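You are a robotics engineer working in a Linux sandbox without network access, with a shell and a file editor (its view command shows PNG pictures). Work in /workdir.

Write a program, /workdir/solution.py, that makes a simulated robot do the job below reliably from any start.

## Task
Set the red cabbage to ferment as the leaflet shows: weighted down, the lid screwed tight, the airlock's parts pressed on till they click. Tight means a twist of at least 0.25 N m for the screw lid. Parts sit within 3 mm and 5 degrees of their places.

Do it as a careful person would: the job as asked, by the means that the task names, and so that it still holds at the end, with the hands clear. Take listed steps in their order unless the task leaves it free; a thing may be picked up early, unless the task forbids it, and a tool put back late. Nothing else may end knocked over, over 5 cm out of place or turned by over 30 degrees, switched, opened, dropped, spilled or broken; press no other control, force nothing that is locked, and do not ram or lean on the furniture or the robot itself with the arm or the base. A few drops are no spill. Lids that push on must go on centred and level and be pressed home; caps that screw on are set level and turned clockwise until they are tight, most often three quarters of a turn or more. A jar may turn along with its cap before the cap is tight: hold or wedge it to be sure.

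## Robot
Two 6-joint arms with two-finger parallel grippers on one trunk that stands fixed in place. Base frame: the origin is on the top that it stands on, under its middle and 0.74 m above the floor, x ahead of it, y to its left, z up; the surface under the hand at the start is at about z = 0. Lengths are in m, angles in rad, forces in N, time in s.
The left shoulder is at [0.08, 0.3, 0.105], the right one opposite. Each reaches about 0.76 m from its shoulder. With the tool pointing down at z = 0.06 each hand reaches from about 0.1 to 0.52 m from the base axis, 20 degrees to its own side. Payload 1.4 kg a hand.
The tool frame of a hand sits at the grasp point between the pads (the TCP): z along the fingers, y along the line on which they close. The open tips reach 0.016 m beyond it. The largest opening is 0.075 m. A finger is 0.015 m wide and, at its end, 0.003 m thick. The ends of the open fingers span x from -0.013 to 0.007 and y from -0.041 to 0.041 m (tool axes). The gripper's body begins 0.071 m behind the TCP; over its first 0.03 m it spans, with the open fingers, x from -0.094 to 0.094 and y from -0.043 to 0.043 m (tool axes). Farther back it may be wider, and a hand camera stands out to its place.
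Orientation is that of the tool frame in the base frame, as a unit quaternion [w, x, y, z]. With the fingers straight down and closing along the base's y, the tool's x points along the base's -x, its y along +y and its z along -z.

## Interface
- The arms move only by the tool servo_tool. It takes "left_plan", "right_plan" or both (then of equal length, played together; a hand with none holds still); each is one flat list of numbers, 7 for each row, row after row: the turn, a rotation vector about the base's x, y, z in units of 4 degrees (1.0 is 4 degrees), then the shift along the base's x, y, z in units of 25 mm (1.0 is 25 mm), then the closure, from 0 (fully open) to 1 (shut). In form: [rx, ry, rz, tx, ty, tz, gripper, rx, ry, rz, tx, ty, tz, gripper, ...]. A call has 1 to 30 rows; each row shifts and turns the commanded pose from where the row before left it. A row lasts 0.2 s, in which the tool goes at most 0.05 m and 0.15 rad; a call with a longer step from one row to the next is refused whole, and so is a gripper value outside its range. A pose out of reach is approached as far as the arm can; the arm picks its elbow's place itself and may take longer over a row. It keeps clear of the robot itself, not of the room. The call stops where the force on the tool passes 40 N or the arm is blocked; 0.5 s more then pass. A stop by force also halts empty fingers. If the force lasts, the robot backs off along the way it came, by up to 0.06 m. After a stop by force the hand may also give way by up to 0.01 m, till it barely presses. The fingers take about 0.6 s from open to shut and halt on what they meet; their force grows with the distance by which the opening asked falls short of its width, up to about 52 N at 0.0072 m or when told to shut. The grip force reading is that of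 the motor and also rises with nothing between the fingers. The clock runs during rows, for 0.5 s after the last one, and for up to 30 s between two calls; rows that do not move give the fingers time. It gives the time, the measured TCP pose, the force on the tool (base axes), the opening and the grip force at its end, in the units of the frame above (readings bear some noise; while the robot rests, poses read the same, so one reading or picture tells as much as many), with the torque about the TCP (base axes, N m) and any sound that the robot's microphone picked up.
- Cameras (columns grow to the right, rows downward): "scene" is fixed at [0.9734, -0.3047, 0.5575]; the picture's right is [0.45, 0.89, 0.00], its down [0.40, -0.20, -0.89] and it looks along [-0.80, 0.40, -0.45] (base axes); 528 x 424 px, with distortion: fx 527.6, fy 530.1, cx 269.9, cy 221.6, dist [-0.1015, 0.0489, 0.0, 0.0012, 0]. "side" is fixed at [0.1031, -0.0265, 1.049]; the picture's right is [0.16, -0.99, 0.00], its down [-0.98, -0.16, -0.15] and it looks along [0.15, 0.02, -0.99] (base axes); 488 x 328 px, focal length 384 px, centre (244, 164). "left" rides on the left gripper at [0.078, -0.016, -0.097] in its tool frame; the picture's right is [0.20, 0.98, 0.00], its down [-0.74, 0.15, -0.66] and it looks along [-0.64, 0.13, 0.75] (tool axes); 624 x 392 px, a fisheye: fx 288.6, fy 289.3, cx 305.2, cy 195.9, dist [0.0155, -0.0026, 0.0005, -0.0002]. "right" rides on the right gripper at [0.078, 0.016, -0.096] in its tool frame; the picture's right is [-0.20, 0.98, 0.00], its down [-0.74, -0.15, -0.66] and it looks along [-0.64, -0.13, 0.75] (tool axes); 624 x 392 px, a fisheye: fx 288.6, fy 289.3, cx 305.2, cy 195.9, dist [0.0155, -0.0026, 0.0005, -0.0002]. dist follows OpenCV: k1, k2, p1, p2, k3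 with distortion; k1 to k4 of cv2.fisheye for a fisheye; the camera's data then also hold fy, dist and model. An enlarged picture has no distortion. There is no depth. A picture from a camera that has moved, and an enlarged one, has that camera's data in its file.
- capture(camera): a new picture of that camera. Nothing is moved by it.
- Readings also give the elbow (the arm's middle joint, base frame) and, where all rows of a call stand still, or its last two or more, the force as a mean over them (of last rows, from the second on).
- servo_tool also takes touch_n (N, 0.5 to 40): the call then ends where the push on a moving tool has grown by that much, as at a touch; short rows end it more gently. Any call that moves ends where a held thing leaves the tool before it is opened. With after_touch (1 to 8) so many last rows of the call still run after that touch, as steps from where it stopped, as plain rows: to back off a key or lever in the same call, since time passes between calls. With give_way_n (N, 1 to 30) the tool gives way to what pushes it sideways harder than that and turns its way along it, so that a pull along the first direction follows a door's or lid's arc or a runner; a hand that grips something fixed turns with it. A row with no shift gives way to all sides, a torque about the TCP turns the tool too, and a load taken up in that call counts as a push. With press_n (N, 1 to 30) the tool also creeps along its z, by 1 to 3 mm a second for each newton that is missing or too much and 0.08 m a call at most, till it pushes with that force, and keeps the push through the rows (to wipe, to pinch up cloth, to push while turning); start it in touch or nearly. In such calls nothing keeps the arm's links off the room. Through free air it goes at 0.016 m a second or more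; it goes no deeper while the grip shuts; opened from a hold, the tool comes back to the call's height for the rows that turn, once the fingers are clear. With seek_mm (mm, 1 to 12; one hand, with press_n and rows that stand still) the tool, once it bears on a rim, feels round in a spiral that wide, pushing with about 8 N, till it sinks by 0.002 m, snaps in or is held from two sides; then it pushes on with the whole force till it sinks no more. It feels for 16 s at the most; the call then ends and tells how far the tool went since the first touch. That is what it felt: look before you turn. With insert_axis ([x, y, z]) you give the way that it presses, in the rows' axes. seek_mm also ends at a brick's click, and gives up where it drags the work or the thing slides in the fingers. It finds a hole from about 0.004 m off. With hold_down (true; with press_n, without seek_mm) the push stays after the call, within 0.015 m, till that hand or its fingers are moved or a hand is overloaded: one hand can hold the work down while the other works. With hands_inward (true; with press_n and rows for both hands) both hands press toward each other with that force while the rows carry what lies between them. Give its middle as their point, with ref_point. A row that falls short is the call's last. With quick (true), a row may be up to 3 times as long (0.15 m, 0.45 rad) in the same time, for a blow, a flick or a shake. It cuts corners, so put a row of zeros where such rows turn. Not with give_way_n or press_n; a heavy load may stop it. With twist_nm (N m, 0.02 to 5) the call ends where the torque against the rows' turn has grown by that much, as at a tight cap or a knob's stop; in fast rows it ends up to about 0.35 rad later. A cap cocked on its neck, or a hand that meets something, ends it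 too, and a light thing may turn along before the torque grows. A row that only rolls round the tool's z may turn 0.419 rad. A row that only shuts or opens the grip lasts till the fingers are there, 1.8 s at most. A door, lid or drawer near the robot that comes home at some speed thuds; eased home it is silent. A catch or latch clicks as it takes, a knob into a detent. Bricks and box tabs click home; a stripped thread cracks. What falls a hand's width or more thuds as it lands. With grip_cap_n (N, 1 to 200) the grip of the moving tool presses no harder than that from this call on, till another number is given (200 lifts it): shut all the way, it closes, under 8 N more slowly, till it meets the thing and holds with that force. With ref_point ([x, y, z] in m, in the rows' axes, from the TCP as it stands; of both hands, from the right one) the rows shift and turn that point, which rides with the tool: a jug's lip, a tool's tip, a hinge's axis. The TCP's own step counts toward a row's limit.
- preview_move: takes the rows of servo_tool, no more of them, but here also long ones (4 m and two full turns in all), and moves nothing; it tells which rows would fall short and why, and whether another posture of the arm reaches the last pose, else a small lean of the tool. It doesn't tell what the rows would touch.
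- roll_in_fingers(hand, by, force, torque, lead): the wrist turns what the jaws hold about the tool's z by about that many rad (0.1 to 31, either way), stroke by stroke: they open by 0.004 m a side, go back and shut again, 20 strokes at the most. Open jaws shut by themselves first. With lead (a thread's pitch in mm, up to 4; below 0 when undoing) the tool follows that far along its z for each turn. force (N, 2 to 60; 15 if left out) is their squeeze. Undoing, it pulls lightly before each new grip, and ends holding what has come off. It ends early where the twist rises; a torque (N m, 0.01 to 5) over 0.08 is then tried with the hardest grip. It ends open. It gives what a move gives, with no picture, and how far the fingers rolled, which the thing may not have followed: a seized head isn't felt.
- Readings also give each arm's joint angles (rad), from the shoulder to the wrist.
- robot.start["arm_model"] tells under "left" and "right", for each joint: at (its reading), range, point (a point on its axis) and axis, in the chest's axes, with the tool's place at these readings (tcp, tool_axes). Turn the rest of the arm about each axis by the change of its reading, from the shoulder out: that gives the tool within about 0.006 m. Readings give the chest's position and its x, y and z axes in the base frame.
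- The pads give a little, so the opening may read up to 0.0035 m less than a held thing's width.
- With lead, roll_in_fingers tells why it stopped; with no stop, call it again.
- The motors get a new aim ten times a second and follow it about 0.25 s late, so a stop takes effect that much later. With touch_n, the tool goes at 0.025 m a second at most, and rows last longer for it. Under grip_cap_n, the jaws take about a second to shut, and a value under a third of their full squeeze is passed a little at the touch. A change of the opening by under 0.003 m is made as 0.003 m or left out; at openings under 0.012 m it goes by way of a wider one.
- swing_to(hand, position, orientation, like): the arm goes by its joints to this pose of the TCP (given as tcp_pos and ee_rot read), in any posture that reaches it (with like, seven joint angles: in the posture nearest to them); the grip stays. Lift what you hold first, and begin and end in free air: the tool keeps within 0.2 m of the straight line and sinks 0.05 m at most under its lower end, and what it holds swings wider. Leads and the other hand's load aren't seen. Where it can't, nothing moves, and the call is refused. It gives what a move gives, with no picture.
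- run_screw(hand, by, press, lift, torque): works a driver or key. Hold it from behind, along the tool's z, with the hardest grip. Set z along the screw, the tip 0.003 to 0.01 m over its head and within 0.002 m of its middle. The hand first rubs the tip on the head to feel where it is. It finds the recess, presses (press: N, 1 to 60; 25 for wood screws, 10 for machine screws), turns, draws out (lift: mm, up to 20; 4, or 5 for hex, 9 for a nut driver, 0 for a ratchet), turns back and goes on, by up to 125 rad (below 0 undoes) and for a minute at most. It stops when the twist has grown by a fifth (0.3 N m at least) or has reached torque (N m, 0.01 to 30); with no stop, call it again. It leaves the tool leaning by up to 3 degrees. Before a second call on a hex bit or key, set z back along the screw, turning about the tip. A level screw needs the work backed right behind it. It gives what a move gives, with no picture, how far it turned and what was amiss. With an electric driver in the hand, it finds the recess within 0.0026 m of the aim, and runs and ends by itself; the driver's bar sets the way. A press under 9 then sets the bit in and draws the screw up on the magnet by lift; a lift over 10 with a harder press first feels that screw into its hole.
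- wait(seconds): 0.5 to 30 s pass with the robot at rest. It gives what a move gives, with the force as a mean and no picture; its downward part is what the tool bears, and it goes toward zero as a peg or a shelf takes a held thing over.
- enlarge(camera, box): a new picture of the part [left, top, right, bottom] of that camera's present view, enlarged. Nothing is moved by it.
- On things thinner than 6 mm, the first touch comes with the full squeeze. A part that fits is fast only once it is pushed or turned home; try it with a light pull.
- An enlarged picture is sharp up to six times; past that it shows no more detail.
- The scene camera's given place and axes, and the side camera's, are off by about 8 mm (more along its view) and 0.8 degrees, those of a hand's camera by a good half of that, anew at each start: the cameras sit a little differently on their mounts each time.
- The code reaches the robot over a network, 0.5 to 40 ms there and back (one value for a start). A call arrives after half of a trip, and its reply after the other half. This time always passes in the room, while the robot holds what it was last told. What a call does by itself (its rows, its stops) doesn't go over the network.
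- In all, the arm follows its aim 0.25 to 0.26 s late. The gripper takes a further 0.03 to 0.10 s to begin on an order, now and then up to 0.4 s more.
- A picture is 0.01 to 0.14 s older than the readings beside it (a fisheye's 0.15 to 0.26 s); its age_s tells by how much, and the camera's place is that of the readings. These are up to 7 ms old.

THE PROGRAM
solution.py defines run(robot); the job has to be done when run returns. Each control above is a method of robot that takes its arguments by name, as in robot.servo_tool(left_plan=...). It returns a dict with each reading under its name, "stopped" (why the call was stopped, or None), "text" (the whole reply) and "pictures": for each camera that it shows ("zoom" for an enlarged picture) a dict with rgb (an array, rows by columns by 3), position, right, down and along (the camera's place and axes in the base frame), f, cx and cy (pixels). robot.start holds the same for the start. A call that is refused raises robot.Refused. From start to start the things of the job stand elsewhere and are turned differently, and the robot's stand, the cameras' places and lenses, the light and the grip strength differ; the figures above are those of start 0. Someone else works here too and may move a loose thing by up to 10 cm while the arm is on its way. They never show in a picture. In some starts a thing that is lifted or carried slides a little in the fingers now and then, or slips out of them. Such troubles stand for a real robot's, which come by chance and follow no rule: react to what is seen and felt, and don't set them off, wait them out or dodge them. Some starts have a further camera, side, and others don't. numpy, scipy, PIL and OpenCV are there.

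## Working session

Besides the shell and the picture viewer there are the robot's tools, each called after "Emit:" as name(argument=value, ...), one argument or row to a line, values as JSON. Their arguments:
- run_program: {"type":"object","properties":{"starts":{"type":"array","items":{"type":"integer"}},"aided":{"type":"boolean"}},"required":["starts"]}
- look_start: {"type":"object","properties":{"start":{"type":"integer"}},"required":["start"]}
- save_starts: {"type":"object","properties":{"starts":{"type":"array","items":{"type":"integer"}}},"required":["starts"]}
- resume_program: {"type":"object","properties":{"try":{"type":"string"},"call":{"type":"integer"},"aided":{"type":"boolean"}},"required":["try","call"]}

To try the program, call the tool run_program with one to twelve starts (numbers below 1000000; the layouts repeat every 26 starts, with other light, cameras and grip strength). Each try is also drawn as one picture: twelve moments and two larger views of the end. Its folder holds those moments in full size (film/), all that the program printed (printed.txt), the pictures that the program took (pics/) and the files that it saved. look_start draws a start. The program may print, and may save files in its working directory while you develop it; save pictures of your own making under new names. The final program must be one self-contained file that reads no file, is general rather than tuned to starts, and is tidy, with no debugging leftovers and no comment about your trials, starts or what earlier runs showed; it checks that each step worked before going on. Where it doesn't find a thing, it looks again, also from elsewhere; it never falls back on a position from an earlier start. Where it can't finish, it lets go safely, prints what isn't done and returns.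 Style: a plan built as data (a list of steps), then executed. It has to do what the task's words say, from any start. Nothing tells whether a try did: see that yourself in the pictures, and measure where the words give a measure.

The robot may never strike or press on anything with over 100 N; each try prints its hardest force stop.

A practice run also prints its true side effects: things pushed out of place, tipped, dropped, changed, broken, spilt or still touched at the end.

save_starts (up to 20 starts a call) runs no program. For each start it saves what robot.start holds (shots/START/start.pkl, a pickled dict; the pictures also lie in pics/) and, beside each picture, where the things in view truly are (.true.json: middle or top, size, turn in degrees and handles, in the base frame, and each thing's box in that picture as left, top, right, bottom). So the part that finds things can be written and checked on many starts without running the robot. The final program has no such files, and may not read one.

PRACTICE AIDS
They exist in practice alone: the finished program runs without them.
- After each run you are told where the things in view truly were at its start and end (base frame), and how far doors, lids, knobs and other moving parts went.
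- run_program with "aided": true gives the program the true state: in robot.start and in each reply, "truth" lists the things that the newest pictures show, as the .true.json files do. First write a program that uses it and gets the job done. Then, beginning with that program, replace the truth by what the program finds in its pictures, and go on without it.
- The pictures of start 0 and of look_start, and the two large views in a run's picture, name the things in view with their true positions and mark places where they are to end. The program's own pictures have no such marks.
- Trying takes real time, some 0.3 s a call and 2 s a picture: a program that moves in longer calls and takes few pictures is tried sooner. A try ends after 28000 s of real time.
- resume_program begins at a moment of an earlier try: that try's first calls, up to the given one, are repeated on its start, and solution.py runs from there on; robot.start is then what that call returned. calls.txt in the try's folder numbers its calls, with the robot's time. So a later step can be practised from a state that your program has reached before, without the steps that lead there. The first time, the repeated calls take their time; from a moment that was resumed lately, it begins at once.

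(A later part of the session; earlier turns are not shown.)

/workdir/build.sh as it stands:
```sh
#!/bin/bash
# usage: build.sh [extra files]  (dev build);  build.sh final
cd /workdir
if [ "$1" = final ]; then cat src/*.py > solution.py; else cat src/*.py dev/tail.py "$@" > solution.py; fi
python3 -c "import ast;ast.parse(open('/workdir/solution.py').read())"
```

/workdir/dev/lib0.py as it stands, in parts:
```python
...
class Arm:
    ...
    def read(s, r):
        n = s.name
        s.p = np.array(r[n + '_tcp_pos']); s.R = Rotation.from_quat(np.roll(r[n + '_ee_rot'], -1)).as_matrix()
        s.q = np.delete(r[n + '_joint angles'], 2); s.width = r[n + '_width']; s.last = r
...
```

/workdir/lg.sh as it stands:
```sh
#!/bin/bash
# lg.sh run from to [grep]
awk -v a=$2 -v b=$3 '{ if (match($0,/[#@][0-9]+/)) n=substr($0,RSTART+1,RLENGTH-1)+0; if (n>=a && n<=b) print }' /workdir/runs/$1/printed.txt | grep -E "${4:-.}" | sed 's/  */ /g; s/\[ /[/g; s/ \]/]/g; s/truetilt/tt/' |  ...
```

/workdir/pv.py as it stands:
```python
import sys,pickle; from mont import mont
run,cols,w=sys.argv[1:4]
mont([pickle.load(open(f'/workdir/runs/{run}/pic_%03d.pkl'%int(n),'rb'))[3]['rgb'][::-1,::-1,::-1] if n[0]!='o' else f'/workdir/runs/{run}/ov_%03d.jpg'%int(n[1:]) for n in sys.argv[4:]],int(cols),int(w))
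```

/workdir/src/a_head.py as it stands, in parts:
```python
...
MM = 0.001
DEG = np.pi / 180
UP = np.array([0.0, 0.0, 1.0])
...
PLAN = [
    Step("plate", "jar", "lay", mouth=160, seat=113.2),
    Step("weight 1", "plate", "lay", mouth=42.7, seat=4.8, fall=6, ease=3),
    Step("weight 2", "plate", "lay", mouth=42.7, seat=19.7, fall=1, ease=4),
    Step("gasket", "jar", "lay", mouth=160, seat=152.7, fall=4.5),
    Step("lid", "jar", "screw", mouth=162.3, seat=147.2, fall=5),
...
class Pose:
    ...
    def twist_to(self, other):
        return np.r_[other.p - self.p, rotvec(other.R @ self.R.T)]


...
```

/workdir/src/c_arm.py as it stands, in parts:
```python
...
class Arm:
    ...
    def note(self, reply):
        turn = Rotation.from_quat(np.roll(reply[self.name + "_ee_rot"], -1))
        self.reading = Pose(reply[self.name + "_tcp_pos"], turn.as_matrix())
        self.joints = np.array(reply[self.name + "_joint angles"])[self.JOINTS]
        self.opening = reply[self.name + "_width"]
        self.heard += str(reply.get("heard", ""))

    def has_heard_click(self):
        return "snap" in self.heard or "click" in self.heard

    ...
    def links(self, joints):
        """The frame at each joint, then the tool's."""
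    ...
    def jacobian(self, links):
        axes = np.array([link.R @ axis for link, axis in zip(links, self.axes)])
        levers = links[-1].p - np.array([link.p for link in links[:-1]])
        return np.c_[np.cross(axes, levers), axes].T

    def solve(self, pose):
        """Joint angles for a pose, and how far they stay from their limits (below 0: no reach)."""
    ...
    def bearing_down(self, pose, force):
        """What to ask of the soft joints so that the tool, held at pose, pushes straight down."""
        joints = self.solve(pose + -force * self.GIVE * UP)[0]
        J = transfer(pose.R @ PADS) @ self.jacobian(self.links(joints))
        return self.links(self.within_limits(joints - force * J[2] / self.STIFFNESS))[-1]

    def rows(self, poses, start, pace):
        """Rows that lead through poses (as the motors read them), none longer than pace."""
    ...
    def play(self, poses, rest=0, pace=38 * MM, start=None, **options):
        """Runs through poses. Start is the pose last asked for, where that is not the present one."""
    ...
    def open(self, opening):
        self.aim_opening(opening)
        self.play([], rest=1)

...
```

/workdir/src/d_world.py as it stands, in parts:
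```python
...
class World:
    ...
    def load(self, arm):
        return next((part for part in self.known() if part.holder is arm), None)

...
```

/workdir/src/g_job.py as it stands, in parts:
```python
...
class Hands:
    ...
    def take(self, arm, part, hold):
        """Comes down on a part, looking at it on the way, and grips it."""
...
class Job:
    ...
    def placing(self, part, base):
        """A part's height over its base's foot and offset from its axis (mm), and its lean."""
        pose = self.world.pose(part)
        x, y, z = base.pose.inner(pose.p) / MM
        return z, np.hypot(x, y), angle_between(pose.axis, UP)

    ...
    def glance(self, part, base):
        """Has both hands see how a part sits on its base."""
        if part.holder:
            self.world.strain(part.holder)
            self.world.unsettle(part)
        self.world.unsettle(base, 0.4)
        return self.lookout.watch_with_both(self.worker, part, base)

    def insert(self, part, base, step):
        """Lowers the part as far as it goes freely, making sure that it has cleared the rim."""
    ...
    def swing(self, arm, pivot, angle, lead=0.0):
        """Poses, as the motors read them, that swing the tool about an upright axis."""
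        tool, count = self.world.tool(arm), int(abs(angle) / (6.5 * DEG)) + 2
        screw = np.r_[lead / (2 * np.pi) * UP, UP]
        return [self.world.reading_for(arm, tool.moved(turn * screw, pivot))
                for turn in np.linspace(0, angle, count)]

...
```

```bash
cd /workdir && python3 - <<'E'
import pickle
for run,a,b in (('019_start21',325,415),('019_start2',294,370),('019_start17',323,360),('019_start18',339,395),('019_start15',286,370),('017_start7',283,345)):
    c=pickle.load(open(f'/workdir/runs/{run}/calls.pkl','rb')); last=None; out=[]
    for n,name,k,r in c:
        if a<=n<=b and r.get('truth'):
            T={t['name']:t for t in r['truth']}
            if 'rubber bung' in T and 'screw lid' in T:
                v=(int(T['rubber bung']['yaw']),int(T['screw lid']['yaw']))
                if v!=last: out.append(f'{n}:{v[0]}/{v[1]}={(v[0]-v[1])%360}')
                last=v
    print(run,' '.join(out[:14]))
E
cat > dev/x.py <<'E'
RESUME=[('019_start21',338),('019_start15',288)]
def experiment(job, spy):
    w=job.world; part=w.parts['bung']; base=w.parts['lid']; arm=job.worker; step=PLAN[6]
    def tell(tag):
        print('   T',tag,[(t['name'][-4:],t['centre'],t['tilt'],t['yaw']) for t in spy.truth if 'bung' in t['name'] or 'lid' in t['name']], np.array(job.placing(part,base))/[1,1,DEG])
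    job.glance(part, base); tell('start')
    job.hands.take(arm, part, part.grasp.putting); tell('held')
    home=arm.reading; asked=home
    for up in (3,6,9,12):
        start, asked = asked, home+up*MM*UP
        arm.play([asked], start=start, pace=8*MM, rest=1); tell(up)
    job.glance(part, base); tell('up')
    for up in (8,6,4,2,0,-2,-4):
        start, asked = asked, home+up*MM*UP
        arm.play([asked], start=start, pace=8*MM, rest=1); tell(up)
    for force in (4,7,10,13,16,20):
        if arm.has_heard_click(): break
        start, asked = asked, arm.bearing_down(home, force)
        arm.play([asked], start=start, pace=8*MM, rest=1); tell(force)
    arm.play([home], start=asked, pace=15*MM); tell('end')
E
./build.sh dev/x.py; cat > tl.sh <<'E'
#!/bin/bash
grep -E '^  #|^   T|Error|SETB' /workdir/runs/$1/printed.txt | sed -E "s/ t[0-9]+\/[0-9]+//; s/T\[[^]]*\]//; s/ r\[[^]]*\]//; s/  */ /g; s/, 'stops so far[^']*'//; s/\['stops so far[^']*'\]//" | awk '/^ T/{printf "%s", $0; next}{printf "\n%s", $0}' | sed -E "s/[(')]//g; s/0\.([0-9]{3})/\1/g; s/,//g" | cut -c1-${W:-200}
E
chmod +x tl.sh
```

```text
019_start21 325:0/136=224 348:-3/136=221 367:-4/136=220 389:-5/136=219 392:-7/136=217 405:-13/136=211
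019_start2 294:11/128=243 303:12/128=244 318:13/128=245 324:14/128=246 338:27/128=259 365:28/128=260 366:29/128=261
019_start17 323:7/-174=181
019_start18 339:14/176=198 341:14/180=194 347:13/180=193 349:8/180=188
019_start15 286:10/176=194 293:-5/176=179 294:-9/176=175 297:-11/174=175 304:-9/174=177 308:-10/174=176 324:-26/174=160 327:-9/174=177 347:-25/174=161 350:-9/174=177 370:-94/173=93
017_start7 283:-103/174=83 340:-102/174=84
```

Emit:
resume_program(
  try="019_start21",
  call=338,
  aided=true,
)

```text
start 21: the program ran to its end; ended at 418 s after 31 calls; force stops 0; side effects: kraut bung is still touched; picture: runs/022_start21/film.png
truly, at the start (base frame, m): red cabbage jar middle [0.323, 0.048, 0.092], turned -94.0 degrees; press plate middle [0.406, 0.157, 0.034], turned -94.0 degrees; stoneware weight middle [0.431, 0.264, 0.02], turned -94.0 degrees; stoneware weight middle [0.346, 0.27, 0.02], turned -94.0 degrees; silicone gasket middle [0.257, 0.168, 0.017], turned -94.0 degrees; month ring middle [0.255, 0.278, 0.017], turned -94.0 degrees; airlock float middle [0.277, -0.249, 0.028], turned -94.0 degrees; screw lid middle [0.375, -0.21, 0.034], turned -94.0 degrees; rubber bung middle [0.203, -0.168, 0.039], turned -94.0 degrees; airlock cup middle [0.199, -0.225, 0.056], turned -94.0 degrees; airlock cap middle [0.278, -0.168, 0.018], turned -94.0 degrees; airlock block middle [0.201, -0.198, 0.026], turned -94.0 degrees; blue t-shirt middle [0.299, -0.528, 0.044], its own corners (two of the hem, then the upper outer ends) [[0.308, -0.622, 0.003], [0.281, -0.518, 0.002], [0.428, -0.609, 0.012], [0.24, -0.597, 0.001]], the middle of its top edge [0.332, -0.418, 0.005], 12% lying open; beech work board middle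 [0.321, 0.016, 0.006], turned -94.0 degrees; cabbage leaflet middle [0.62, 0.042, 0.133], turned -81.0 degrees; folded blue t-shirt middle [0.617, -0.511, 0.009], turned -1.0 degrees
truly, at the end (base frame, m): red cabbage jar middle [0.32, 0.047, 0.092], turned -98.0 degrees; press plate middle [0.319, 0.046, 0.146], turned -119.0 degrees; stoneware weight middle [0.318, 0.045, 0.151], turned -137.0 degrees; stoneware weight middle [0.319, 0.047, 0.136], turned -112.0 degrees; month ring middle [0.32, 0.046, 0.184], turned -155.0 degrees; airlock float middle [0.277, -0.249, 0.028], turned -94.0 degrees; screw lid middle [0.32, 0.047, 0.181], turned 136.0 degrees; rubber bung middle [0.32, 0.047, 0.205], turned -1.0 degrees; airlock cup middle [0.2, -0.223, 0.056], turned -95.0 degrees; airlock cap middle [0.278, -0.168, 0.018], turned -94.0 degrees; beech work board middle [0.321, 0.016, 0.006], turned -94.0 degrees; cabbage leaflet middle [0.62, 0.042, 0.133], turned -81.0 degrees; airlock block middle [0.202, -0.196, 0.026], turned -95.0 degrees
------------------------------------------------------------------------------------------------------------------------------------------------------------------------------------------------------------------------------------------------------------------------------------------------------------------------------------------------------------------------------------------------------------------------------------------------------------------------------------------------------------------------------------------------------------------------------------------------------------------------------------------------------------------------------------------------------------------------------------------------------------------------------------------------------------------------------------------------------------------------------------------------------------------------------------------------------------------------------------------------------------------------------------------------------------------------------------------------------------------------------------------------------------------------------------------------------------------------------------------------------------------------------------------------------------------------------------------------------------------------------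---------------------------------------------------------------------------------------------------------------------------------------------------------------------------------------------------------------------------------------------------------------------------------------------------------------------------------------------------------------------------------------------------------------------------------------------------------------------------------------------------------------------------------------------------------------------------------------------------------------------------------------------------------------------------------------------------------------------------------------------------------------------------------------------------------------------------------------------------------------------------------------------------------------------------------------------------------------------------------------------------------------------------------------------------------------------------------------------------------------------------------------------------------------------------------------------------------------------
```

```bash
cd /workdir; ./tl.sh 022_start21
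```

```text
 #339 wait {seconds: 0.5} None T start [ lid [0.32 047 181] 0 136.0 bung [0.32 047 202] 0 0.0] [29.9 0.7 0.1]
 #342 r n4 d[-1.4 -2.1 7.4] -> [313.7 57.6 266.9] w44.4/0 F[-3.4 -4.9 -6.7] 
 #344 r n5 d[ 0.2 0.7 -20.4] -> [312.5 55.4 242. ] w44.4/0 F[4.1 5.4 3.8] 
 #346 r n4 d[ 2.6 3.9 -5.3] -> [315.7 59.4 235.5] w44.4/0 F[4. 5.7 4.9] 
 #347 r n2 d[0. 0. 0.] -> [315.1 60. 235.8] w24.8/30 F[2.3 2.2 2.6] {grip_cap_n: 30}  T held [ lid [0.32 047 181] 0 136.0 bung [0.32 047 202] 0 -1.0] [29.9 0.7 0.1]
 #348 r n2 d[0. 0. 3.] -> [315.2 59.9 241.3] w24.8/29 F[-3.9 -6.5 -5.5]  T 3 [ lid [0.32 047 181] 0 136.0 bung [0.32 047 208] 0 -1.0] [35.4 1.1 0.5]
 #349 r n2 d[0. 0. 3.] -> [315.4 60. 243.6] w24.8/30 F[-4.2 -6.1 -5.4]  T 6 [ lid [0.32 047 181] 0 136.0 bung [0.32 047 0.21] 0 -1.0] [37.7 1.3 0.5]
 #350 r n2 d[0. 0. 3.] -> [316.5 60.1 248. ] w24.8/29 F[-4.2 -4.8 -4.8]  T 9 [ lid [0.32 047 181] 0 136.0 bung [321 048 215] 1 -1.0] [42. 2.6 0.9]
 #351 r n2 d[0. 0. 3.] -> [316.6 61.6 252.6] w24.8/29 F[-4. -6.4 -6. ]  T 12 [ lid [0.32 047 181] 0 136.0 bung [322 049 219] 1 -1.0] [46.6 4.1 1.5] T up [ lid [0.32 047 181] 0 136.0 bung [322 049 219]
 #354 r n2 d[ 0. 0. -4.] -> [314.9 59.8 246.1] w24.8/30 F[3.6 3.1 3.3]  T 8 [ lid [0.32 047 181] 0 136.0 bung [0.32 047 212] 0 -1.0] [40.3 0.8 0.8]
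 #355 r n2 d[ 0. 0. -2.] -> [314.9 59.6 243.9] w24.8/30 F[3. 4.8 4. ]  T 6 [ lid [0.32 047 181] 0 136.0 bung [0.32 047 0.21] 0 -1.0] [38.1 0.6 0.7]
 #356 r n2 d[ 0. 0. -2.] -> [314.9 59.4 241. ] w24.8/29 F[3.8 4.9 4.2]  T 4 [ lid [0.32 047 181] 0 136.0 bung [0.32 047 207] 0 -1.0] [35.2 0.5 0.6]
 #357 r n2 d[ 0. 0. -2.] -> [315.3 59.7 239.2] w24.8/30 F[4.3 5.5 4.8]  T 2 [ lid [0.32 047 181] 0 136.0 bung [0.32 047 205] 0 -1.0] [33.4 0.9 0.6]
 #358 r n2 d[ 0. 0. -2.] -> [314.7 59.6 236.1] w24.8/29 F[4.7 5.7 3.5]  T 0 [ lid [0.32 047 181] 0 136.0 bung [0.32 047 202] 0 -1.0] [30.2 0.3 0.7]
 #359 r n2 d[ 0. 0. -2.] -> [315. 59.9 235.7] w24.8/29 F[3.3 4.7 6.1]  T -2 [ lid [0.32 047 181] 0 136.0 bung [0.32 047 202] 0 -1.0] [29.8 0.6 0.7]
 #360 r n2 d[ 0. 0. -2.] -> [315.2 59.8 235.4] w24.8/29 F[3.2 3.6 9.1]  T -4 [ lid [0.32 047 181] 0 136.0 bung [0.32 047 202] 0 -1.0] [29.4 0.8 0.8]
 #361 r n3 d[-4.8 -6.5 -5.2] -> [314.7 59.6 235.1] w24.8/29 F[3.4 5.6 7.6]  T 4 [ lid [0.32 047 181] 0 136.0 bung [0.32 047 202] 0 -1.0] [29.1 0.3 0.8]
 #362 r n3 d[-3.7 -5.1 -6.6] -> [314.3 59.7 234.2] w24.8/30 F[-2. -3. -0.2]  T 7 [ lid [0.32 047 181] 0 136.0 bung [0.32 047 202] 0 -1.0] [28.3 0.3 0.5]
 #363 r n3 d[-3.8 -5.2 -6.4] -> [313.5 60.1 233.1] w24.8/30 F[-0.8 -4.5 5.9]  T 10 [ lid [0.32 047 181] 0 136.0 bung [0.32 047 202] 0 -1.0] [27.2 1.3 0.4]
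 #364 r n3 d[-3.9 -5.3 -6.1] -> [313.1 58.4 231.8] w24.8/29 F[-1.6 -2.2 11. ]  T 13 [ lid [0.32 047 181] 0 136.0 bung [0.32 047 202] 0 -1.0] [25.9 2.3 0.4]
 #365 r n3 d[-4. -5.4 -5.8] -> [312.5 58.2 231. ] w24.8/29 F[ 0.5 0.2 18.1]  T 16 [ lid [0.32 047 181] 0 136.0 bung [0.32 047 202] 0 -1.0] [25.1 2.8 0.3]
 #366 r n3 d[-5.4 -7.4 -7.3] -> [312.1 57.4 227.7] w24.8/29 F[-1.3 -1.5 18.3]  T 20 [ lid [0.32 047 181] 0 136.0 bung [0.32 047 202] 0 -1.0] [21.9 4. 0.5]
 #367 r n5 d[25.8 34.9 41.5] -> [315.3 59.5 238.2] w24.8/29 F[-4.2 -4.8 -3.9]  T end [ lid [0.32 047 181] 0 136.0 bung [0.32 047 205] 1 -1.0] [32.3 0.9 0.7]
```

```bash
cd /workdir && python3 - <<'E'
import pickle
for run in ('019_start2','019_start17','019_start18','017_start7'):
    c=pickle.load(open(f'/workdir/runs/{run}/calls.pkl','rb'))
    for i,(n,name,k,r) in enumerate(c):
        if r.get('heard'):
            T={t['name'].split()[-1]:t for t in r['truth']}
            print(run,n,{a:(T[a]['yaw'],round(T[a]['centre'][2]*1e3)) for a in ('jar','lid','bung','cup','cap') if a in T})
E
python3 pv.py 019_start21 3 520 305 306 320 321 323 324
```

```text
019_start2 338 {'jar': (-91.0, 92), 'lid': (128.0, 181), 'bung': (27.0, 202), 'cup': (-89.0, 56), 'cap': (-90.0, 18)}
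019_start2 366 {'jar': (-91.0, 92), 'lid': (128.0, 181), 'bung': (29.0, 202), 'cup': (-99.0, 231), 'cap': (-90.0, 18)}
019_start17 329 {'jar': (-84.0, 92), 'lid': (-174.0, 181), 'bung': (7.0, 202), 'cup': (-88.0, 56), 'cap': (-87.0, 18)}
019_start17 358 {'jar': (-84.0, 92), 'lid': (-174.0, 181), 'bung': (7.0, 202), 'cup': (-26.0, 231), 'cap': (-87.0, 18)}
019_start17 421 {'jar': (-84.0, 92), 'lid': (-174.0, 181), 'bung': (7.0, 202), 'cup': (-26.0, 231), 'cap': (-149.0, 264)}
019_start18 364 {'jar': (-88.0, 92), 'lid': (180.0, 181), 'bung': (8.0, 202), 'cup': (-90.0, 56), 'cap': (-89.0, 18)}
019_start18 393 {'jar': (-88.0, 92), 'lid': (180.0, 181), 'bung': (8.0, 202), 'cup': (-37.0, 231), 'cap': (-89.0, 18)}
019_start18 453 {'jar': (-88.0, 92), 'lid': (180.0, 181), 'bung': (7.0, 202), 'cup': (-38.0, 231), 'cap': (-7.0, 264)}
017_start7 302 {'jar': (-99.0, 92), 'lid': (174.0, 181), 'bung': (-103.0, 202), 'cup': (-89.0, 56), 'cap': (-88.0, 18)}
017_start7 343 {'jar': (-99.0, 92), 'lid': (174.0, 181), 'bung': (-102.0, 202), 'cup': (-20.0, 231), 'cap': (-88.0, 18)}
017_start7 407 {'jar': (-99.0, 92), 'lid': (174.0, 181), 'bung': (-102.0, 202), 'cup': (-20.0, 231), 'cap': (-122.0, 264)}
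```

View /workdir/pics/m.png

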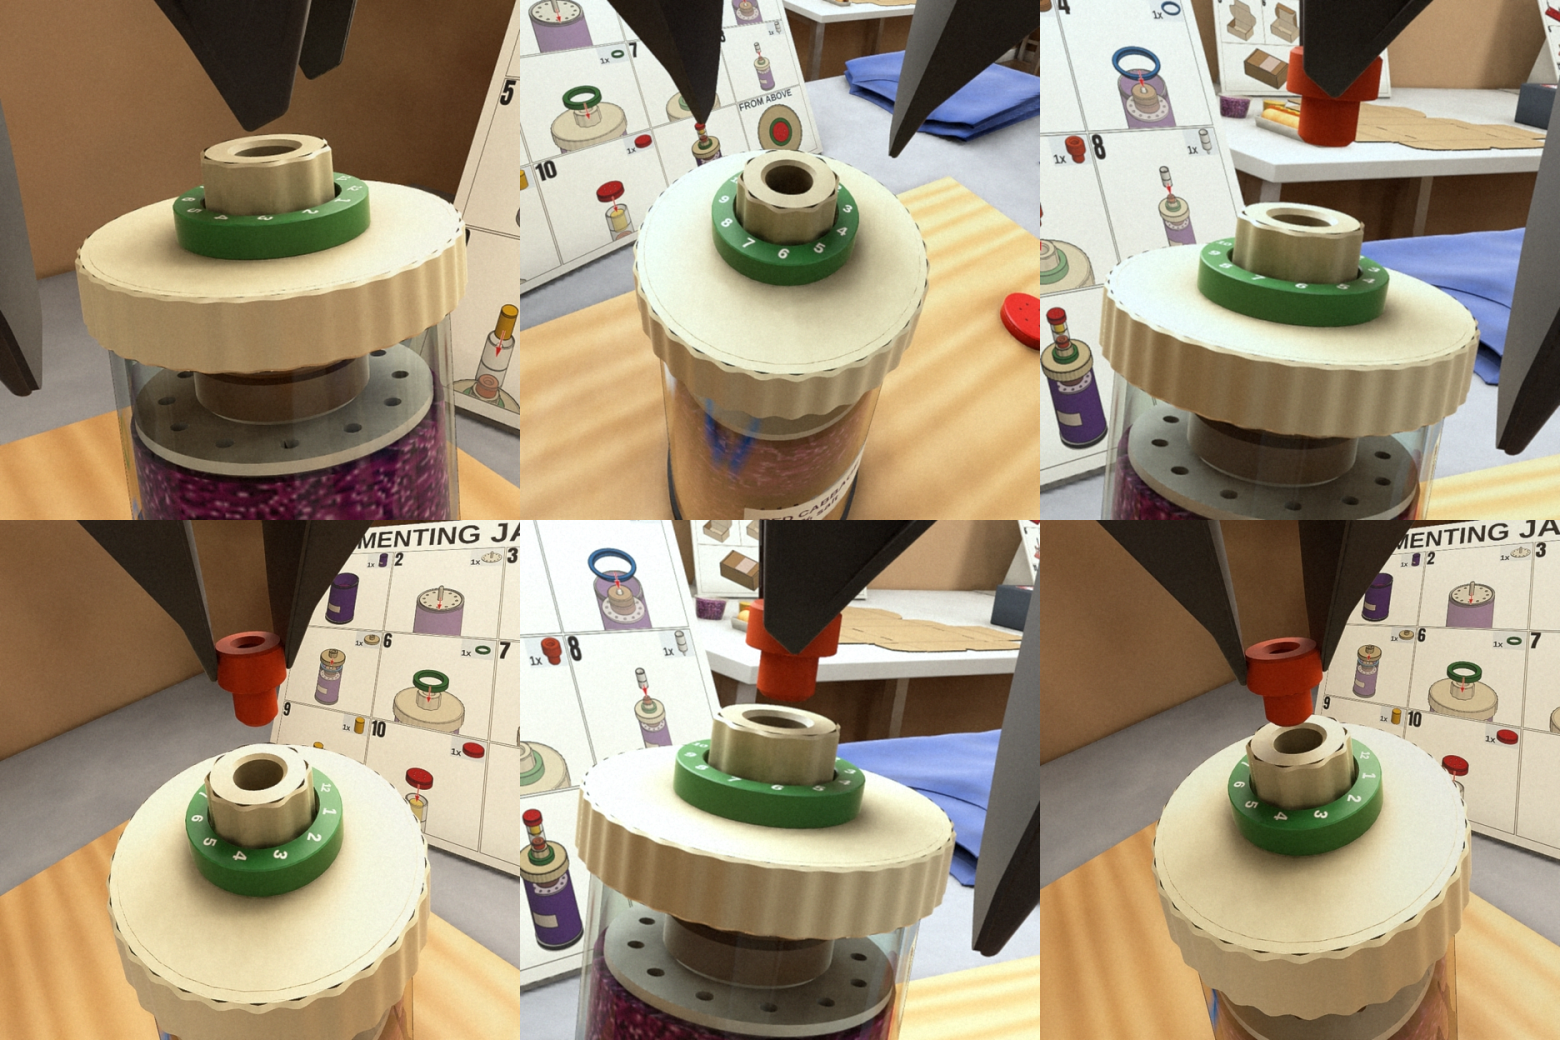

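```bash
cd /workdir && cat > dev/x.py <<'E'
RESUME=[('019_start21',338),('019_start15',288)]
def experiment(job, spy):
    w=job.world; part=w.parts['bung']; base=w.parts['lid']; arm=job.worker; step=PLAN[6]
    def tell(tag):
        print('   T',tag,[(t['name'][-4:],t['centre'],t['tilt'],t['yaw']) for t in spy.truth if 'bung' in t['name'] or 'lid' in t['name']], np.array(job.placing(part,base))/[1,1,DEG])
    job.glance(part, base); tell('start')
    job.hands.take(arm, part, part.grasp.putting); tell('held')
    pivot=w.pose(part).p
    free=job.swing(arm, pivot, -64*DEG)
    asked=arm.reading
    for pose in free:
        if arm.has_heard_click(): break
        start, asked = asked, pose+-2*MM*UP
        arm.play([asked], start=start, pace=8*MM, rest=1); tell('turn')
    home=asked
    for up in (3,6,9,12):
        start, asked = asked, home+up*MM*UP
        arm.play([asked], start=start, pace=8*MM, rest=1); tell(up)
E
./build.sh dev/x.py
```

```text
(no output)
```

Emit:
resume_program(
  try="019_start21",
  call=338,
  aided=true,
)

```text
start 21: the program ran to its end; ended at 411 s after 20 calls; force stops 0; side effects: kraut bung is still touched; picture: runs/023_start21/film.png
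truly, at the start (base frame, m): red cabbage jar middle [0.323, 0.048, 0.092], turned -94.0 degrees; press plate middle [0.406, 0.157, 0.034], turned -94.0 degrees; stoneware weight middle [0.431, 0.264, 0.02], turned -94.0 degrees; stoneware weight middle [0.346, 0.27, 0.02], turned -94.0 degrees; silicone gasket middle [0.257, 0.168, 0.017], turned -94.0 degrees; month ring middle [0.255, 0.278, 0.017], turned -94.0 degrees; airlock float middle [0.277, -0.249, 0.028], turned -94.0 degrees; screw lid middle [0.375, -0.21, 0.034], turned -94.0 degrees; rubber bung middle [0.203, -0.168, 0.039], turned -94.0 degrees; airlock cup middle [0.199, -0.225, 0.056], turned -94.0 degrees; airlock cap middle [0.278, -0.168, 0.018], turned -94.0 degrees; airlock block middle [0.201, -0.198, 0.026], turned -94.0 degrees; blue t-shirt middle [0.299, -0.528, 0.044], its own corners (two of the hem, then the upper outer ends) [[0.308, -0.622, 0.003], [0.281, -0.518, 0.002], [0.428, -0.609, 0.012], [0.24, -0.597, 0.001]], the middle of its top edge [0.332, -0.418, 0.005], 12% lying open; beech work board middle [0.321, 0.016, 0.006], turned -94.0 degrees; cabbage leaflet middle [0.62, 0.042, 0.133], turned -81.0 degrees; folded blue t-shirt middle [0.617, -0.511, 0.009], turned -1.0 degrees
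truly, at the end (base frame, m): red cabbage jar middle [0.318, 0.046, 0.093], turned -92.0 degrees; press plate middle [0.316, 0.045, 0.147], turned -114.0 degrees; stoneware weight middle [0.316, 0.044, 0.153], turned -131.0 degrees; stoneware weight middle [0.317, 0.046, 0.138], turned -106.0 degrees; month ring middle [0.316, 0.044, 0.185], turned -144.0 degrees; airlock float middle [0.277, -0.249, 0.028], turned -94.0 degrees; screw lid middle [0.316, 0.045, 0.182], turned 142.0 degrees; rubber bung middle [0.316, 0.045, 0.205], turned -28.0 degrees; airlock cup middle [0.2, -0.223, 0.056], turned -95.0 degrees; airlock cap middle [0.278, -0.168, 0.018], turned -94.0 degrees; beech work board middle [0.321, 0.016, 0.006], turned -94.0 degrees; cabbage leaflet middle [0.62, 0.042, 0.133], turned -81.0 degrees; airlock block middle [0.202, -0.196, 0.026], turned -95.0 degrees
-----------------------------------------------------------------------------------------------------------------------------------------------------------------------------------------------------------------------------------------------------------------------------------------------------------------------------------------------------------------------------------------------------------------------------------------------------------------------------------------------------------------------------------------------------------------------------------------------------------------------------------------------------------------------------------------------------------------------------------------------------------------------------------------------------------------------------------------------------------------------------------------------------------------------------------------------------------------------------------------------------------------------------------------------------------------------------------------------------------------------------------------------------------------------------------------------------------------------------------------------------------------------------------------------------------------------------------------------------------------------------------------------------------------------------------------------------------------------------------------------------------------------------------------------------------------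----------------------------------------------------------------------------------------------------------------------------------------------------------------------------------------------------------------------------------------------------------------------------------------------------------------------------------------------------------------------------------------------------------------------------------------------------------------------------------------------------------------------------------------------------------------------------------------------------------------------------------------------------------------------------------------------------------------------------------------------------------------------------------------------------------------------------------------------------------------------------------------------------------------------------------------------------------------------------------------------------------------------------------
```

```bash
cd /workdir; ./tl.sh 023_start21
```

```text
 #339 wait {seconds: 0.5} None T start [ lid [0.32 047 181] 0 136.0 bung [0.32 047 202] 0 0.0] [29.9 0.7 0.1]
 #342 r n4 d[-1.4 -2.1 7.4] -> [313.7 57.6 266.9] w44.4/0 F[-3.4 -4.9 -6.7] 
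 #344 r n5 d[ 0.2 0.6 -20.4] -> [312.4 55.7 242. ] w44.4/0 F[4.2 5.3 3.8] 
 #346 r n4 d[ 2.7 4. -5.3] -> [315.1 60.1 235.3] w44.4/0 F[4.3 5.7 5. ] 
 #347 r n2 d[0. 0. 0.] -> [315.4 59.8 235.8] w24.8/30 F[3.9 5.7 5.1] {grip_cap_n: 30}  T held [ lid [0.32 047 181] 0 136.0 bung [0.32 047 202] 0 0.0] [29.9 0.9 0.1]
 #348 r n2 d[-0. 0. -2.] -> [314.9 60.1 235.6] w24.8/29 F[2.7 3.7 6.5]  T turn [ lid [0.32 047 181] 0 136.0 bung [0.32 047 202] 0 0.0] [29.6 0.8 0.3]
 #349 r n6 d[-0.6 0.3 0.1] -> [314.3 60.8 237.1] w24.8/30 F[-4.1 -6.8 0.7]  T turn [ lid [0.32 047 181] 0 136.0 bung [0.32 047 204] 0 -6.0] [31. 1.3 0.4]
 #350 r n6 d[-0.5 0.3 0. ] -> [313.9 60.8 237. ] w24.8/29 F[-1.8 -6.1 0. ]  T turn [ lid [0.32 047 181] 0 136.0 bung [0.32 047 204] 1 -13.0] [30.8 1.2 0.8]
 #351 r n6 d[-0.5 0.4 -0. ] -> [313.4 61.4 236.9] w24.8/29 F[-2.1 -6.6 -0.7]  T turn [ lid [0.32 047 181] 0 136.0 bung [0.32 047 203] 0 -19.0] [30.8 1.2 0.3]
 #352 r n6 d[-0.4 0.4 -0.1] -> [313.4 60.9 236.8] w24.4/29 F[-2.4 -7.3 0.5] [heard: snap] T turn [ lid [0.32 047 181] 0 141.0 bung [0.32 047 203] 0 -27.0] [30.9 0.8 0.3]
 #353 r n2 d[0. 0. 3.] -> [313.2 60.9 237.4] w24.4/28 F[-1.7 -6.8 -6.2]  T 3 [ lid [0.32 047 181] 0 141.0 bung [0.32 047 203] 1 -27.0] [31.5 0.6 0.1]
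 #354 r n2 d[0. 0. 3.] -> [313.4 60.9 237.9] w24.4/28 F[ -2.3 -7.1 -10.5]  T 6 [ lid [0.32 047 181] 0 141.0 bung [0.32 047 203] 1 -27.0] [32.1 0.6 0.3]
 #355 r n2 d[0. 0. 3.] -> [312.5 60.1 238.8] w24.4/29 F[ -2.3 -6.5 -11.4]  T 9 [ lid [318 046 181] 1 142.0 bung [318 046 204] 2 -27.0] [33.1 1.3 1. ]
 #356 r n2 d[0. 0. 3.] -> [310.4 59.5 239.2] w24.4/29 F[ -2.4 -7.4 -19.2]  T 12 [ lid [316 045 182] 1 142.0 bung [316 045 205] 1 -28.0] [33.7 3.7 1.9]
```

```bash
cd /workdir && W=200 ./lg.sh 019_start15 279 292; W=200 ./lg.sh 019_start11 291 328 | grep -v -E '^==|lid ok'
```

```text
 #279 t338/920 r n12 d[14.8 11.9 -71.7] r[-10. -7. 25.1] -> [278.3 44.6 259.2] w21.0/26 F[2.6 5.3 5.5] T[-0.07, 0.04, -0.07] 
 @280 l lid ok s0.78 x2 tw[0.8 0.4 3.4][0.3 0.1 0.1] at[286. 44.8 159.7] lean[0.2 -0.1] err[3.1 -6.2 0.6] tt 0 yaw 176.0
 @280 l bung ok s0.82 x1 tw[-1.7 -0.7 4.5][-0.4 -0.4 -0.9] at[280.2 42.2 224.7] lean[0.6 2.] err[2.3 -7.4 0.7] tt 2 yaw 9.0
 @281 r bung ok s0.52 x3 tw[1.1 0.8 2.1][-0.6 0.2 0.3] at[280. 43.6 224.7] lean[0.5 1.6] err[2.1 -6. 0.7] tt 2 yaw 9.0
 @281 r lid ok s0.68 x3 tw[-0.5 -0.7 -1.6][-0.1 -0.1 -0.1] at[286.1 44.8 159.7] lean[0.2 -0.1] err[3.2 -6.2 0.6] tt 0 yaw 176.0
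 #282 t340/931 r n3 d[6.2 0.1 -12.8] r[1.6 -0.6 0.8] -> [285.8 44.9 247.6] w24.8/29 F[-2.6 -3.3 -3.9] T[-0.04, 0.02, -0.07] 
 @283 l lid ok s0.75 x0 tw[0.1 -0. -0.1][0.2 0. -0.] at[286.1 44.9 159.7] lean[0.2 -0.1] err[3.2 -6.2 0.6] tt 0 yaw 176.0
 @283 l bung ok s0.83 x4 tw[-0.4 -1.5 3.8][-1.5 -0.2 -0.] at[287.6 44.5 212.5] lean[-0.4 0.1] err[2.5 -5.5 -0.5] tt 1 yaw 10.0
 @284 r bung ok s0.79 x12 tw[-1. 0.5 2.][-1. 0.2 -0.] at[288.3 44.2 212.4] lean[-0.9 0.] err[3. -5.8 -0.6] tt 1 yaw 10.0
 @284 r lid ok s0.68 x12 tw[0.2 -2.2 -0.5][0.1 -0. -0.1] at[286.5 44.6 159.7] lean[0.2 -0.1] err[3.6 -6.4 0.6] tt 0 yaw 176.0
 #285 t341/941 r n2 d[-1.7 0.2 -7.7] r[0. 0.9 -0.1] -> [283.9 45.2 237.8] w25.0/30 F[3. 5.4 4.7] T[-0.08, 0.03, -0.02] 
 #286 t342/944 r n1 d[-0. 0. 1.8] r[0.2 -0.2 0.] -> [284.8 45.4 238.5] w25.0/30 F[-1. 1.3 -2.8] T[-0.05, 0.04, -0.05] 
 #287 t343/946 r n1 d[-0.9 -0.2 1.1] r[0.1 -0.1 0.1] -> [283.2 44.7 241.6] w25.0/31 F[3.3 5.2 4.5] T[-0.09, -0.03, -0.04] 
 #288 t343/948 r n1 d[0.6 0.5 -2.] r[-0.2 0.2 -0.] -> [283.5 44.6 239.6] w25.0/30 F[2.8 5.3 4.4] T[-0.08, 0.04, -0.04] 
== insert after #288 bung cpu 37
 #289 t345/953 r n4 d[0.1 0.1 -9.5] r[0. -0. -0.] -> [282.6 45.5 234.5] w25.0/30 F[0.4 0.2 9.7] T[-0.16, 0.05, -0.06] 
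 @290 l lid ok s0.74 x0 tw[0.2 0.1 -0.4][0.2 0. -0.1] at[286.4 44.8 159.7] lean[0.2 -0.1] err[3.5 -6.2 0.6] tt 0 yaw 176.0
 @290 l bung ok s0.81 x0 tw[0.2 1.1 0.8][0.1 0.1 0.3] at[285.9 45.4 201.8] lean[-0.7 -1.] err[2.7 -4.8 0.8] tt 1 yaw 10.0
 @291 r bung ok s0.79 x1 tw[-0.3 -0.4 1.2][-0.4 0.2 0.3] at[286.1 45.5 201.6] lean[-0.8 -1.2] err[2.9 -4.7 0.6] tt 1 yaw 10.0
 @291 r lid ok s0.65 x0 tw[0.8 -0.1 0.][0.1 -0. -0.1] at[286.3 45. 159.7] lean[0.2 -0.1] err[3.4 -6. 0.6] tt 0 yaw 176.0
 #292 t346/965 r n4 d[0.1 0. -9.] r[0. 0. -0.] -> [283.1 46.1 232.4] w25.0/30 F[-3.5 -3.7 15.2] T[-0.22, 0.11, 0.0] 
== press after #292 bung cpu 37
 @291 l ring ok s0.81 x2 tw[0.7 0.1 -0.8][0.6 0.2 0.3] at[307.3 86.1 179.5] lean[0.2 -0.4] err[2.3 3. 0.3] tt 0 yaw -173.0
 SEAT ring True [0.1 0.9 0.5]
 #292 t331/915 l n15 d[-143.8 127.1 7.6] r[-4.7 -6.2 0.2] -> [163.8 207.6 239.8] w74.9/0 F[1.3 2.1 2.9] T[-0.06, -0.03, -0.05] 
 #293 preview_move every row is in reach None
 grasp right tilt 40 spin -24
 #294 t340/926 r n30 d[2.6 34.1 63.2] r[23.1 -7.4 -90.1] -> [237.3 -64.4 296.] w44.1/0 F[1.9 1.9 3.3] T[0.06, 0.01, 0.09] 
 #295 t343/930 r n11 d[-39.8 -93.3 -206.3] r[-24.8 10.2 -2.8] -> [198.5 -171.8 99.1] w44.1/0 F[-7.8 6.5 23.1] T[-0.53, -0.03, -0.33] 
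 @296 r bung ok s0.71 x3 tw[2.7 -1.8 1.9][0.9 -0.1 -1.] at[203.2 -142.2 25.9] lean[0. 0.] err[0.2 1.8 -0.1] tt 0 yaw -91.0
 #297 t345/939 r n7 d[4.7 18.4 -31.7] r[3.9 0.8 -1.5] -> [204.7 -174. 99.] w43.7/0 F[-0.9 1.1 9.1] T[-0.2, 0.02, -0.04] stopped in row 5 (right hand): the force on the tool passed its limit at 46 N (t
!! SETBACK in take stopped in row 5 (right hand): the force on the tool passed its limit at 46 N (the readings are from after the stop); the commanded pose is now the measured one
!! SETBACK in carry_out stopped in row 5 (right hand): the force on the tool passed its limit at 46 N (the readings are from after the stop); the commanded pose is now the measured one
Setback with the bung: stopped in row 5 (right hand): the force on the tool passed its limit at 46 N (the readings are from after the stop); the commanded pose is now the measured one
 #298 preview_move every row is in reach None
 grasp right tilt 40 spin -0
 #299 t350/953 r n11 d[-1.6 19.7 -13.1] r[7.3 3.5 21.2] -> [198.2 -155.3 82.1] w44.1/0 F[-0.6 0.3 2.] T[-0.06, -0.03, -0.04] ['stops so far: 1, the hardest at 46 N']
 @300 r bung ok s0.71 x10 tw[-0.8 2.9 8.4][0.1 -0. -0.3] at[209.9 -144.3 26.] lean[0. 0.] err[1.9 2.7 0.] tt 0 yaw -89.0
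 #301 t352/957 r n6 d[12.1 -1.7 -16.4] r[0.1 -1.7 1.4] -> [209. -157.5 66.] w44.1/0 F[-0.4 -0.2 1.7] T[-0.04, 0.01, -0.02] ['stops so far: 1, the hardest at 46 N']
 @302 r bung ok s0.70 x1 tw[1.2 0.3 1.6][-0. 0. -0.] at[211.4 -143.5 26.] lean[0. 0.] err[3.4 3.5 0.] tt 0 yaw -89.0
 #303 t353/961 r n4 d[2.5 1.5 -11.4] r[0. -0.4 -0.4] -> [210.8 -156. 54.4] w44.1/0 F[0.3 -0.4 2.7] T[-0.07, 0.06, 0.02] ['stops so far: 1, the hardest at 46 N']
 #304 t354/962 r n1 d[1. 0.2 -0.3] r[-0.2 0.1 -0.2] -> [211.6 -155.2 53.4] w44.1/0 F[-2.8 -1.4 2.5] T[-0.08, 0.07, -0.07] ['stops so far: 1, the hardest at 46 N']
 #305 t356/968 r n2 d[0. 0. 0.] r[0. 0. 0.] -> [213.4 -154.5 53.6] w20.6/28 F[-1. -3.4 1.6] T[0.14, 0.0, 0.02] {'grip_cap_n': 30} ['stops so far: 1, the hardest at 46 N']
 #306 t358/973 r n6 d[-0.8 -1.9 39.9] r[0. -0. 0.] -> [213.6 -154.1 92.4] w20.6/28 F[-0.1 -2.6 -2.6] T[0.02, -0.05, 0.02] ['stops so far: 1, the hardest at 46 N']
 #307 t363/983 r n24 d[99.7 226.8 157.6] r[3.3 3.2 57.2] -> [312.8 67.4 251.3] w20.6/28 F[-5.5 -5.9 -5.5] T[-0.06, 0.02, -0.09] ['stops so far: 1, the hardest at 46 N']
 @308 l bung ok s0.74 x1 tw[0.5 1. 2.7][-0.2 -0.1 -0.7] at[308.3 79.4 227.] lean[0.3 1.8] err[4.4 0.8 1.] tt 2 yaw -30.0
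 @309 r bung ok s0.56 x6 tw[-1.6 -0.3 2.3][-0.4 0.2 -0.7] at[309.4 79.4 227.] lean[-0.2 1.8] err[5.4 0.9 1.] tt 2 yaw -30.0
 #310 t365/995 r n3 d[0.7 3.4 -15.1] r[1.8 0.1 0.8] -> [313.3 72. 233.6] w24.8/32 F[3.9 6.2 4.4] T[-0.06, 0.05, -0.03] ['stops so far: 1, the hardest at 46 N']
 @311 l bung ok s0.76 x1 tw[0.1 -0.2 1.3][-0.8 -0.1 -0.2] at[310. 84.6 209.3] lean[-0.3 0.4] err[5. 1.7 1.3] tt 0 yaw -29.0
 @312 r bung ok s0.82 x8 tw[1.1 -0.3 1.4][-0.7 0. 0.6] at[309.7 85.9 209.9] lean[-0.2 -0.4] err[4.6 1.8 0.9] tt 0 yaw -29.0
 #313 t367/1004 r n1 d[0.5 -1.6 -3.4] r[-0.5 0.3 -0.2] -> [314.3 71.9 233.4] w24.8/32 F[-1.9 -3. -3.1] T[-0.01, 0.01, -0.04] ['stops so far: 1, the hardest at 46 N']
 #314 t367/1006 r n1 d[-0.5 -1.1 -2.6] r[-0.4 0.3 -0.] -> [313.2 70.1 229.1] w24.8/32 F[2.7 5.7 4.] T[-0.05, 0.03, -0.04] ['stops so far: 1, the hardest at 46 N']
 #315 t368/1009 r n1 d[0.4 0.7 1.8] r[0.2 -0.2 0.] -> [315.2 72.5 233.9] w24.8/32 F[-4.1 -5.4 -5.5] T[0.0, -0.02, -0.06] ['stops so far: 1, the hardest at 46 N']
 #316 t369/1012 r n1 d[-1.5 -1.7 -3.1] r[-0.5 0.3 0.] -> [314.1 70.5 229.2] w24.8/32 F[3.8 6.7 3.8] T[-0.04, -0.04, -0.05] ['stops so far: 1, the hardest at 46 N']
 #317 t370/1014 r n1 d[-0.5 0.2 1.6] r[0.2 -0.1 0.1] -> [313.3 70.7 229.5] w24.8/33 F[1.9 4.3 2.] T[0.0, -0.04, -0.07] ['stops so far: 1, the hardest at 46 N']
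 #318 t370/1017 r n1 d[0.3 0.1 1.3] r[0.2 -0.1 -0.] -> [314. 71.5 231.5] w24.8/32 F[-1.6 -2.3 -5.3] T[0.05, -0.04, -0.05] ['stops so far: 1, the hardest at 46 N']
 #319 t372/1023 r n4 d[-0. -0.1 -10.3] r[-0. 0. 0.] -> [313. 72.5 224.1] w24.8/32 F[-0.8 -0.5 7.5] T[-0.23, -0.09, -0.07] ['stops so far: 1, the hardest at 46 N']
 @320 l bung ok s0.90 x2 tw[-2.7 1.2 2.2][-0.1 -0.9 -3.1] at[308.7 83.7 200.8] lean[1.1 1.9] err[3. 3.1 0.8] tt 3 yaw -29.0
 @321 r bung ok s0.83 x1 tw[0.4 -0.7 1.][0.5 0.1 0.3] at[309.6 85.6 201.8] lean[1.1 1.6] err[2.9 3. 0.8] tt 3 yaw -29.0
!! SETBACK in insert the bung is caught on the lid
!! SETBACK in carry_out the bung is caught on the lid
Setback with the bung: the bung is caught on the lid
 #322 t373/1034 r n2 d[0. 0. 0.] r[0. 0. 0.] -> [313.7 73.2 224.2] w24.8/33 F[-0.6 -0.4 1.5] T[0.07, 0.0, 0.0] ['stops so far: 1, the hardest at 46 N']
 #323 t374/1036 r n1 d[0. 0. 0.] r[0. 0. 0.] -> [314.1 71.4 221.5] w37.8/0 F[1.6 1.7 2.7] T[0.0, -0.03, -0.06] ['stops so far: 1, the hardest at 46 N']
 #324 t375/1037 r n3 d[-0.5 -0.7 15.1] r[0. -0. -0.] -> [314.9 72.7 238.1] w37.8/0 F[-4.3 -5.5 -4.7] T[0.09, -0.05, -0.1] ['stops so far: 1, the hardest at 46 N']
 @325 l bung MISS s0.30 x44 tw[1.4 -12.5 3.2][-2.4 -0.6 -1.2] at[309.6 83.9 189.4] lean[0. 0.] err[6.6 1.9 -10.6] tt 78 yaw -50.0
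 @325 l bung MISS s0.18 x7 tw[7.6 -14.5 -37.3][1.6 0.4 0.7] at[309.6 83.9 189.4] lean[0. 0.] err[6.6 1.9 -10.6] tt 78 yaw -50.0
 @326 r bung MISS s0.11 x5 tw[-0.2 -2.2 2.3][2.9 -0.6 -0.9] at[309.6 83.9 189.4] lean[0. 0.] err[6.6 1.9 -10.6] tt 78 yaw -50.0
 @326 r bung MISS s0.22 x2 tw[-4.3 -5.8 -19.2][0. 0. 0.2] at[309.6 83.9 189.4] lean[0. 0.] err[6.6 1.9 -10.6] tt 78 yaw -50.0
 @327 l bung MISS s0.37 x25 tw[5.6 -16.2 -19.2][12.7 1.4 0.1] at[309.7 83.7 189.4] lean[0. 0.] err[6.7 1.7 -10.6] tt 78 yaw -50.0
 @327 l bung MISS s0.39 x10 tw[6.3 -16.7 -34.5][13.9 1.9 1.2] at[309.7 83.7 189.4] lean[0. 0.] err[6.7 1.7 -10.6] tt 78 yaw -50.0
 @328 r bung MISS s0.28 x4 tw[2.9 -11.2 1.8][-5.2 0.7 -0.6] at[309.6 83.9 189.4] lean[0. 0.] err[6.6 1.9 -10.6] tt 78 yaw -50.0
 @328 r bung MISS s0.19 x6 tw[3.5 -2.2 13.9][-11.2 2.7 7.4] at[309.6 83.9 189.4] lean[0. 0.] err[6.6 1.9 -10.6] tt 78 yaw -50.0
!! SETBACK in is_seated the bung is not seen on the lid
!! SETBACK in carry_out the bung is not seen on the lid
Setback with the bung: the bung is not seen on the lid
```

```bash
cd /workdir && cat dev/common.py; cat > dev/fric.py <<'E'
import sys,glob,pickle,numpy as np
sys.path.insert(0,'/workdir/dev')
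src=''.join(open(f).read() for f in sorted(glob.glob('/workdir/src/*.py'))); exec(src)
class R: pass
D=[]
for d in sorted(glob.glob('/workdir/runs/01[69]*')):
    r=R(); r.start=pickle.load(open(d+'/first.pkl','rb')); arms={h:Arm(r,h) for h in ('left','right')}
    last={h:None for h in arms}
    for n,name,k,rep in pickle.load(open(d+'/calls.pkl','rb')):
        if name!='servo_tool': continue
        h='left' if 'left_plan' in k else 'right'; a=arms[h]; rows=np.reshape(k[h+'_plan'],(-1,7))
        P0=a.reading; q0=a.joints; J=a.jacobian(a.links(q0)); a.note(rep)
        tw=np.c_[rows[:,3:6]*.025,rows[:,:3]*4*DEG]
        cmd=np.linalg.solve(J,tw.sum(0)); got=np.linalg.solve(J,P0.twist_to(a.reading))
        J1=a.jacobian(a.links(a.joints)); tau=J1.T@np.r_[rep[h+'_wrist_force'],rep[h+'_torque']]
        mv=[t for t in tw if np.abs(t).max()>0]
        ld=np.linalg.solve(J1,mv[-1]) if mv else np.zeros(6)
        if last[h] is not None and np.abs(cmd).max()<0.08 and np.abs(rep[h+'_wrist_force']).max()<8 and a.reading.p[2]>.19:
            D.append((cmd,got,*last[h],tau,np.full(6,len(rows)),np.full(6,len(mv))))
        last[h]=(ld,tau)
D=np.array(D); np.save('/tmp/fric.npy',D); print(D.shape)
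import cv2
im=np.full((800,1500,3),255,np.uint8)
for j in range(6):
    ox,oy=250+500*(j%3),200+400*(j//3); s=9000
    cv2.line(im,(ox-240,oy),(ox+240,oy),(0,0,0)); cv2.line(im,(ox,oy-190),(ox,oy+190),(0,0,0))
    for t in (-.02,-.01,.01,.02): cv2.circle(im,(int(ox+t*s),oy),2,(0,0,0),-1); cv2.circle(im,(ox,int(oy+t*s)),2,(0,0,0),-1)
    sc=np.percentile(np.abs(D[:,3,j]),80)
    for cmd,got,ld,t0,t1,n,m in D[:,:,j]:
        if abs(cmd)<.026 and abs(got-cmd)<.021:
            u=np.clip(t0/sc,-1,1); cv2.circle(im,(int(ox+cmd*s),int(oy-(got-cmd)*s)),2,(int(255*max(-u,0)),int(200*(1-abs(u))),int(255*max(u,0))),-1)
    print(j,sc)
cv2.imwrite('/workdir/pics/m.png',im)
E
export OMP_NUM_THREADS=1; python3 dev/fric.py
```

```text
import sys,pickle,time,glob,os; sys.path[:0]=['/workdir','/workdir/dev']
exec(''.join(open(f).read() for f in sorted(glob.glob('/workdir/src/*.py'))+['/workdir/dev/tail.py']))
class Rb:
    Refused=KeyError
def load(run):
    rb=Rb(); rb.start=pickle.load(open(f'/workdir/runs/{run}/first.pkl','rb')); return rb,Job(rb)
def at_pic(run,n,rb,J):
    snap,hand,arms,pic,truth=pickle.load(open(f'/workdir/runs/{run}/pic_%03d.pkl'%n,'rb')); restore(J,snap)
    for a in J.world.arms:
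        p,R,a.joints,a.opening=arms[a.name]; a.reading=Pose(p,R)
    return [a for a in J.world.arms if a.name==hand][0],View(pic),pic,truth
def plot(series,w=380,h=380,lim=None):
    im=np.full((h,w,3),255,np.uint8); cv2.line(im,(w//2,0),(w//2,h),(200,)*3); cv2.line(im,(0,h//2),(w,h//2),(200,)*3); cv2.line(im,(0,h),(w,0),(200,)*3)
    for (x,y),c in series:
        for a,b in zip(x,y): cv2.circle(im,(int(w/2+a/lim*w/2),int(h/2-b/lim*h/2)),2,c,-1)
    return im
(1118, 7, 6)
0 0.6128535310348391
1 1.3548800597772068
2 2.5311621410723824
3 2.0329936850646457
4 0.186680677063983
5 0.27617452921863017
```

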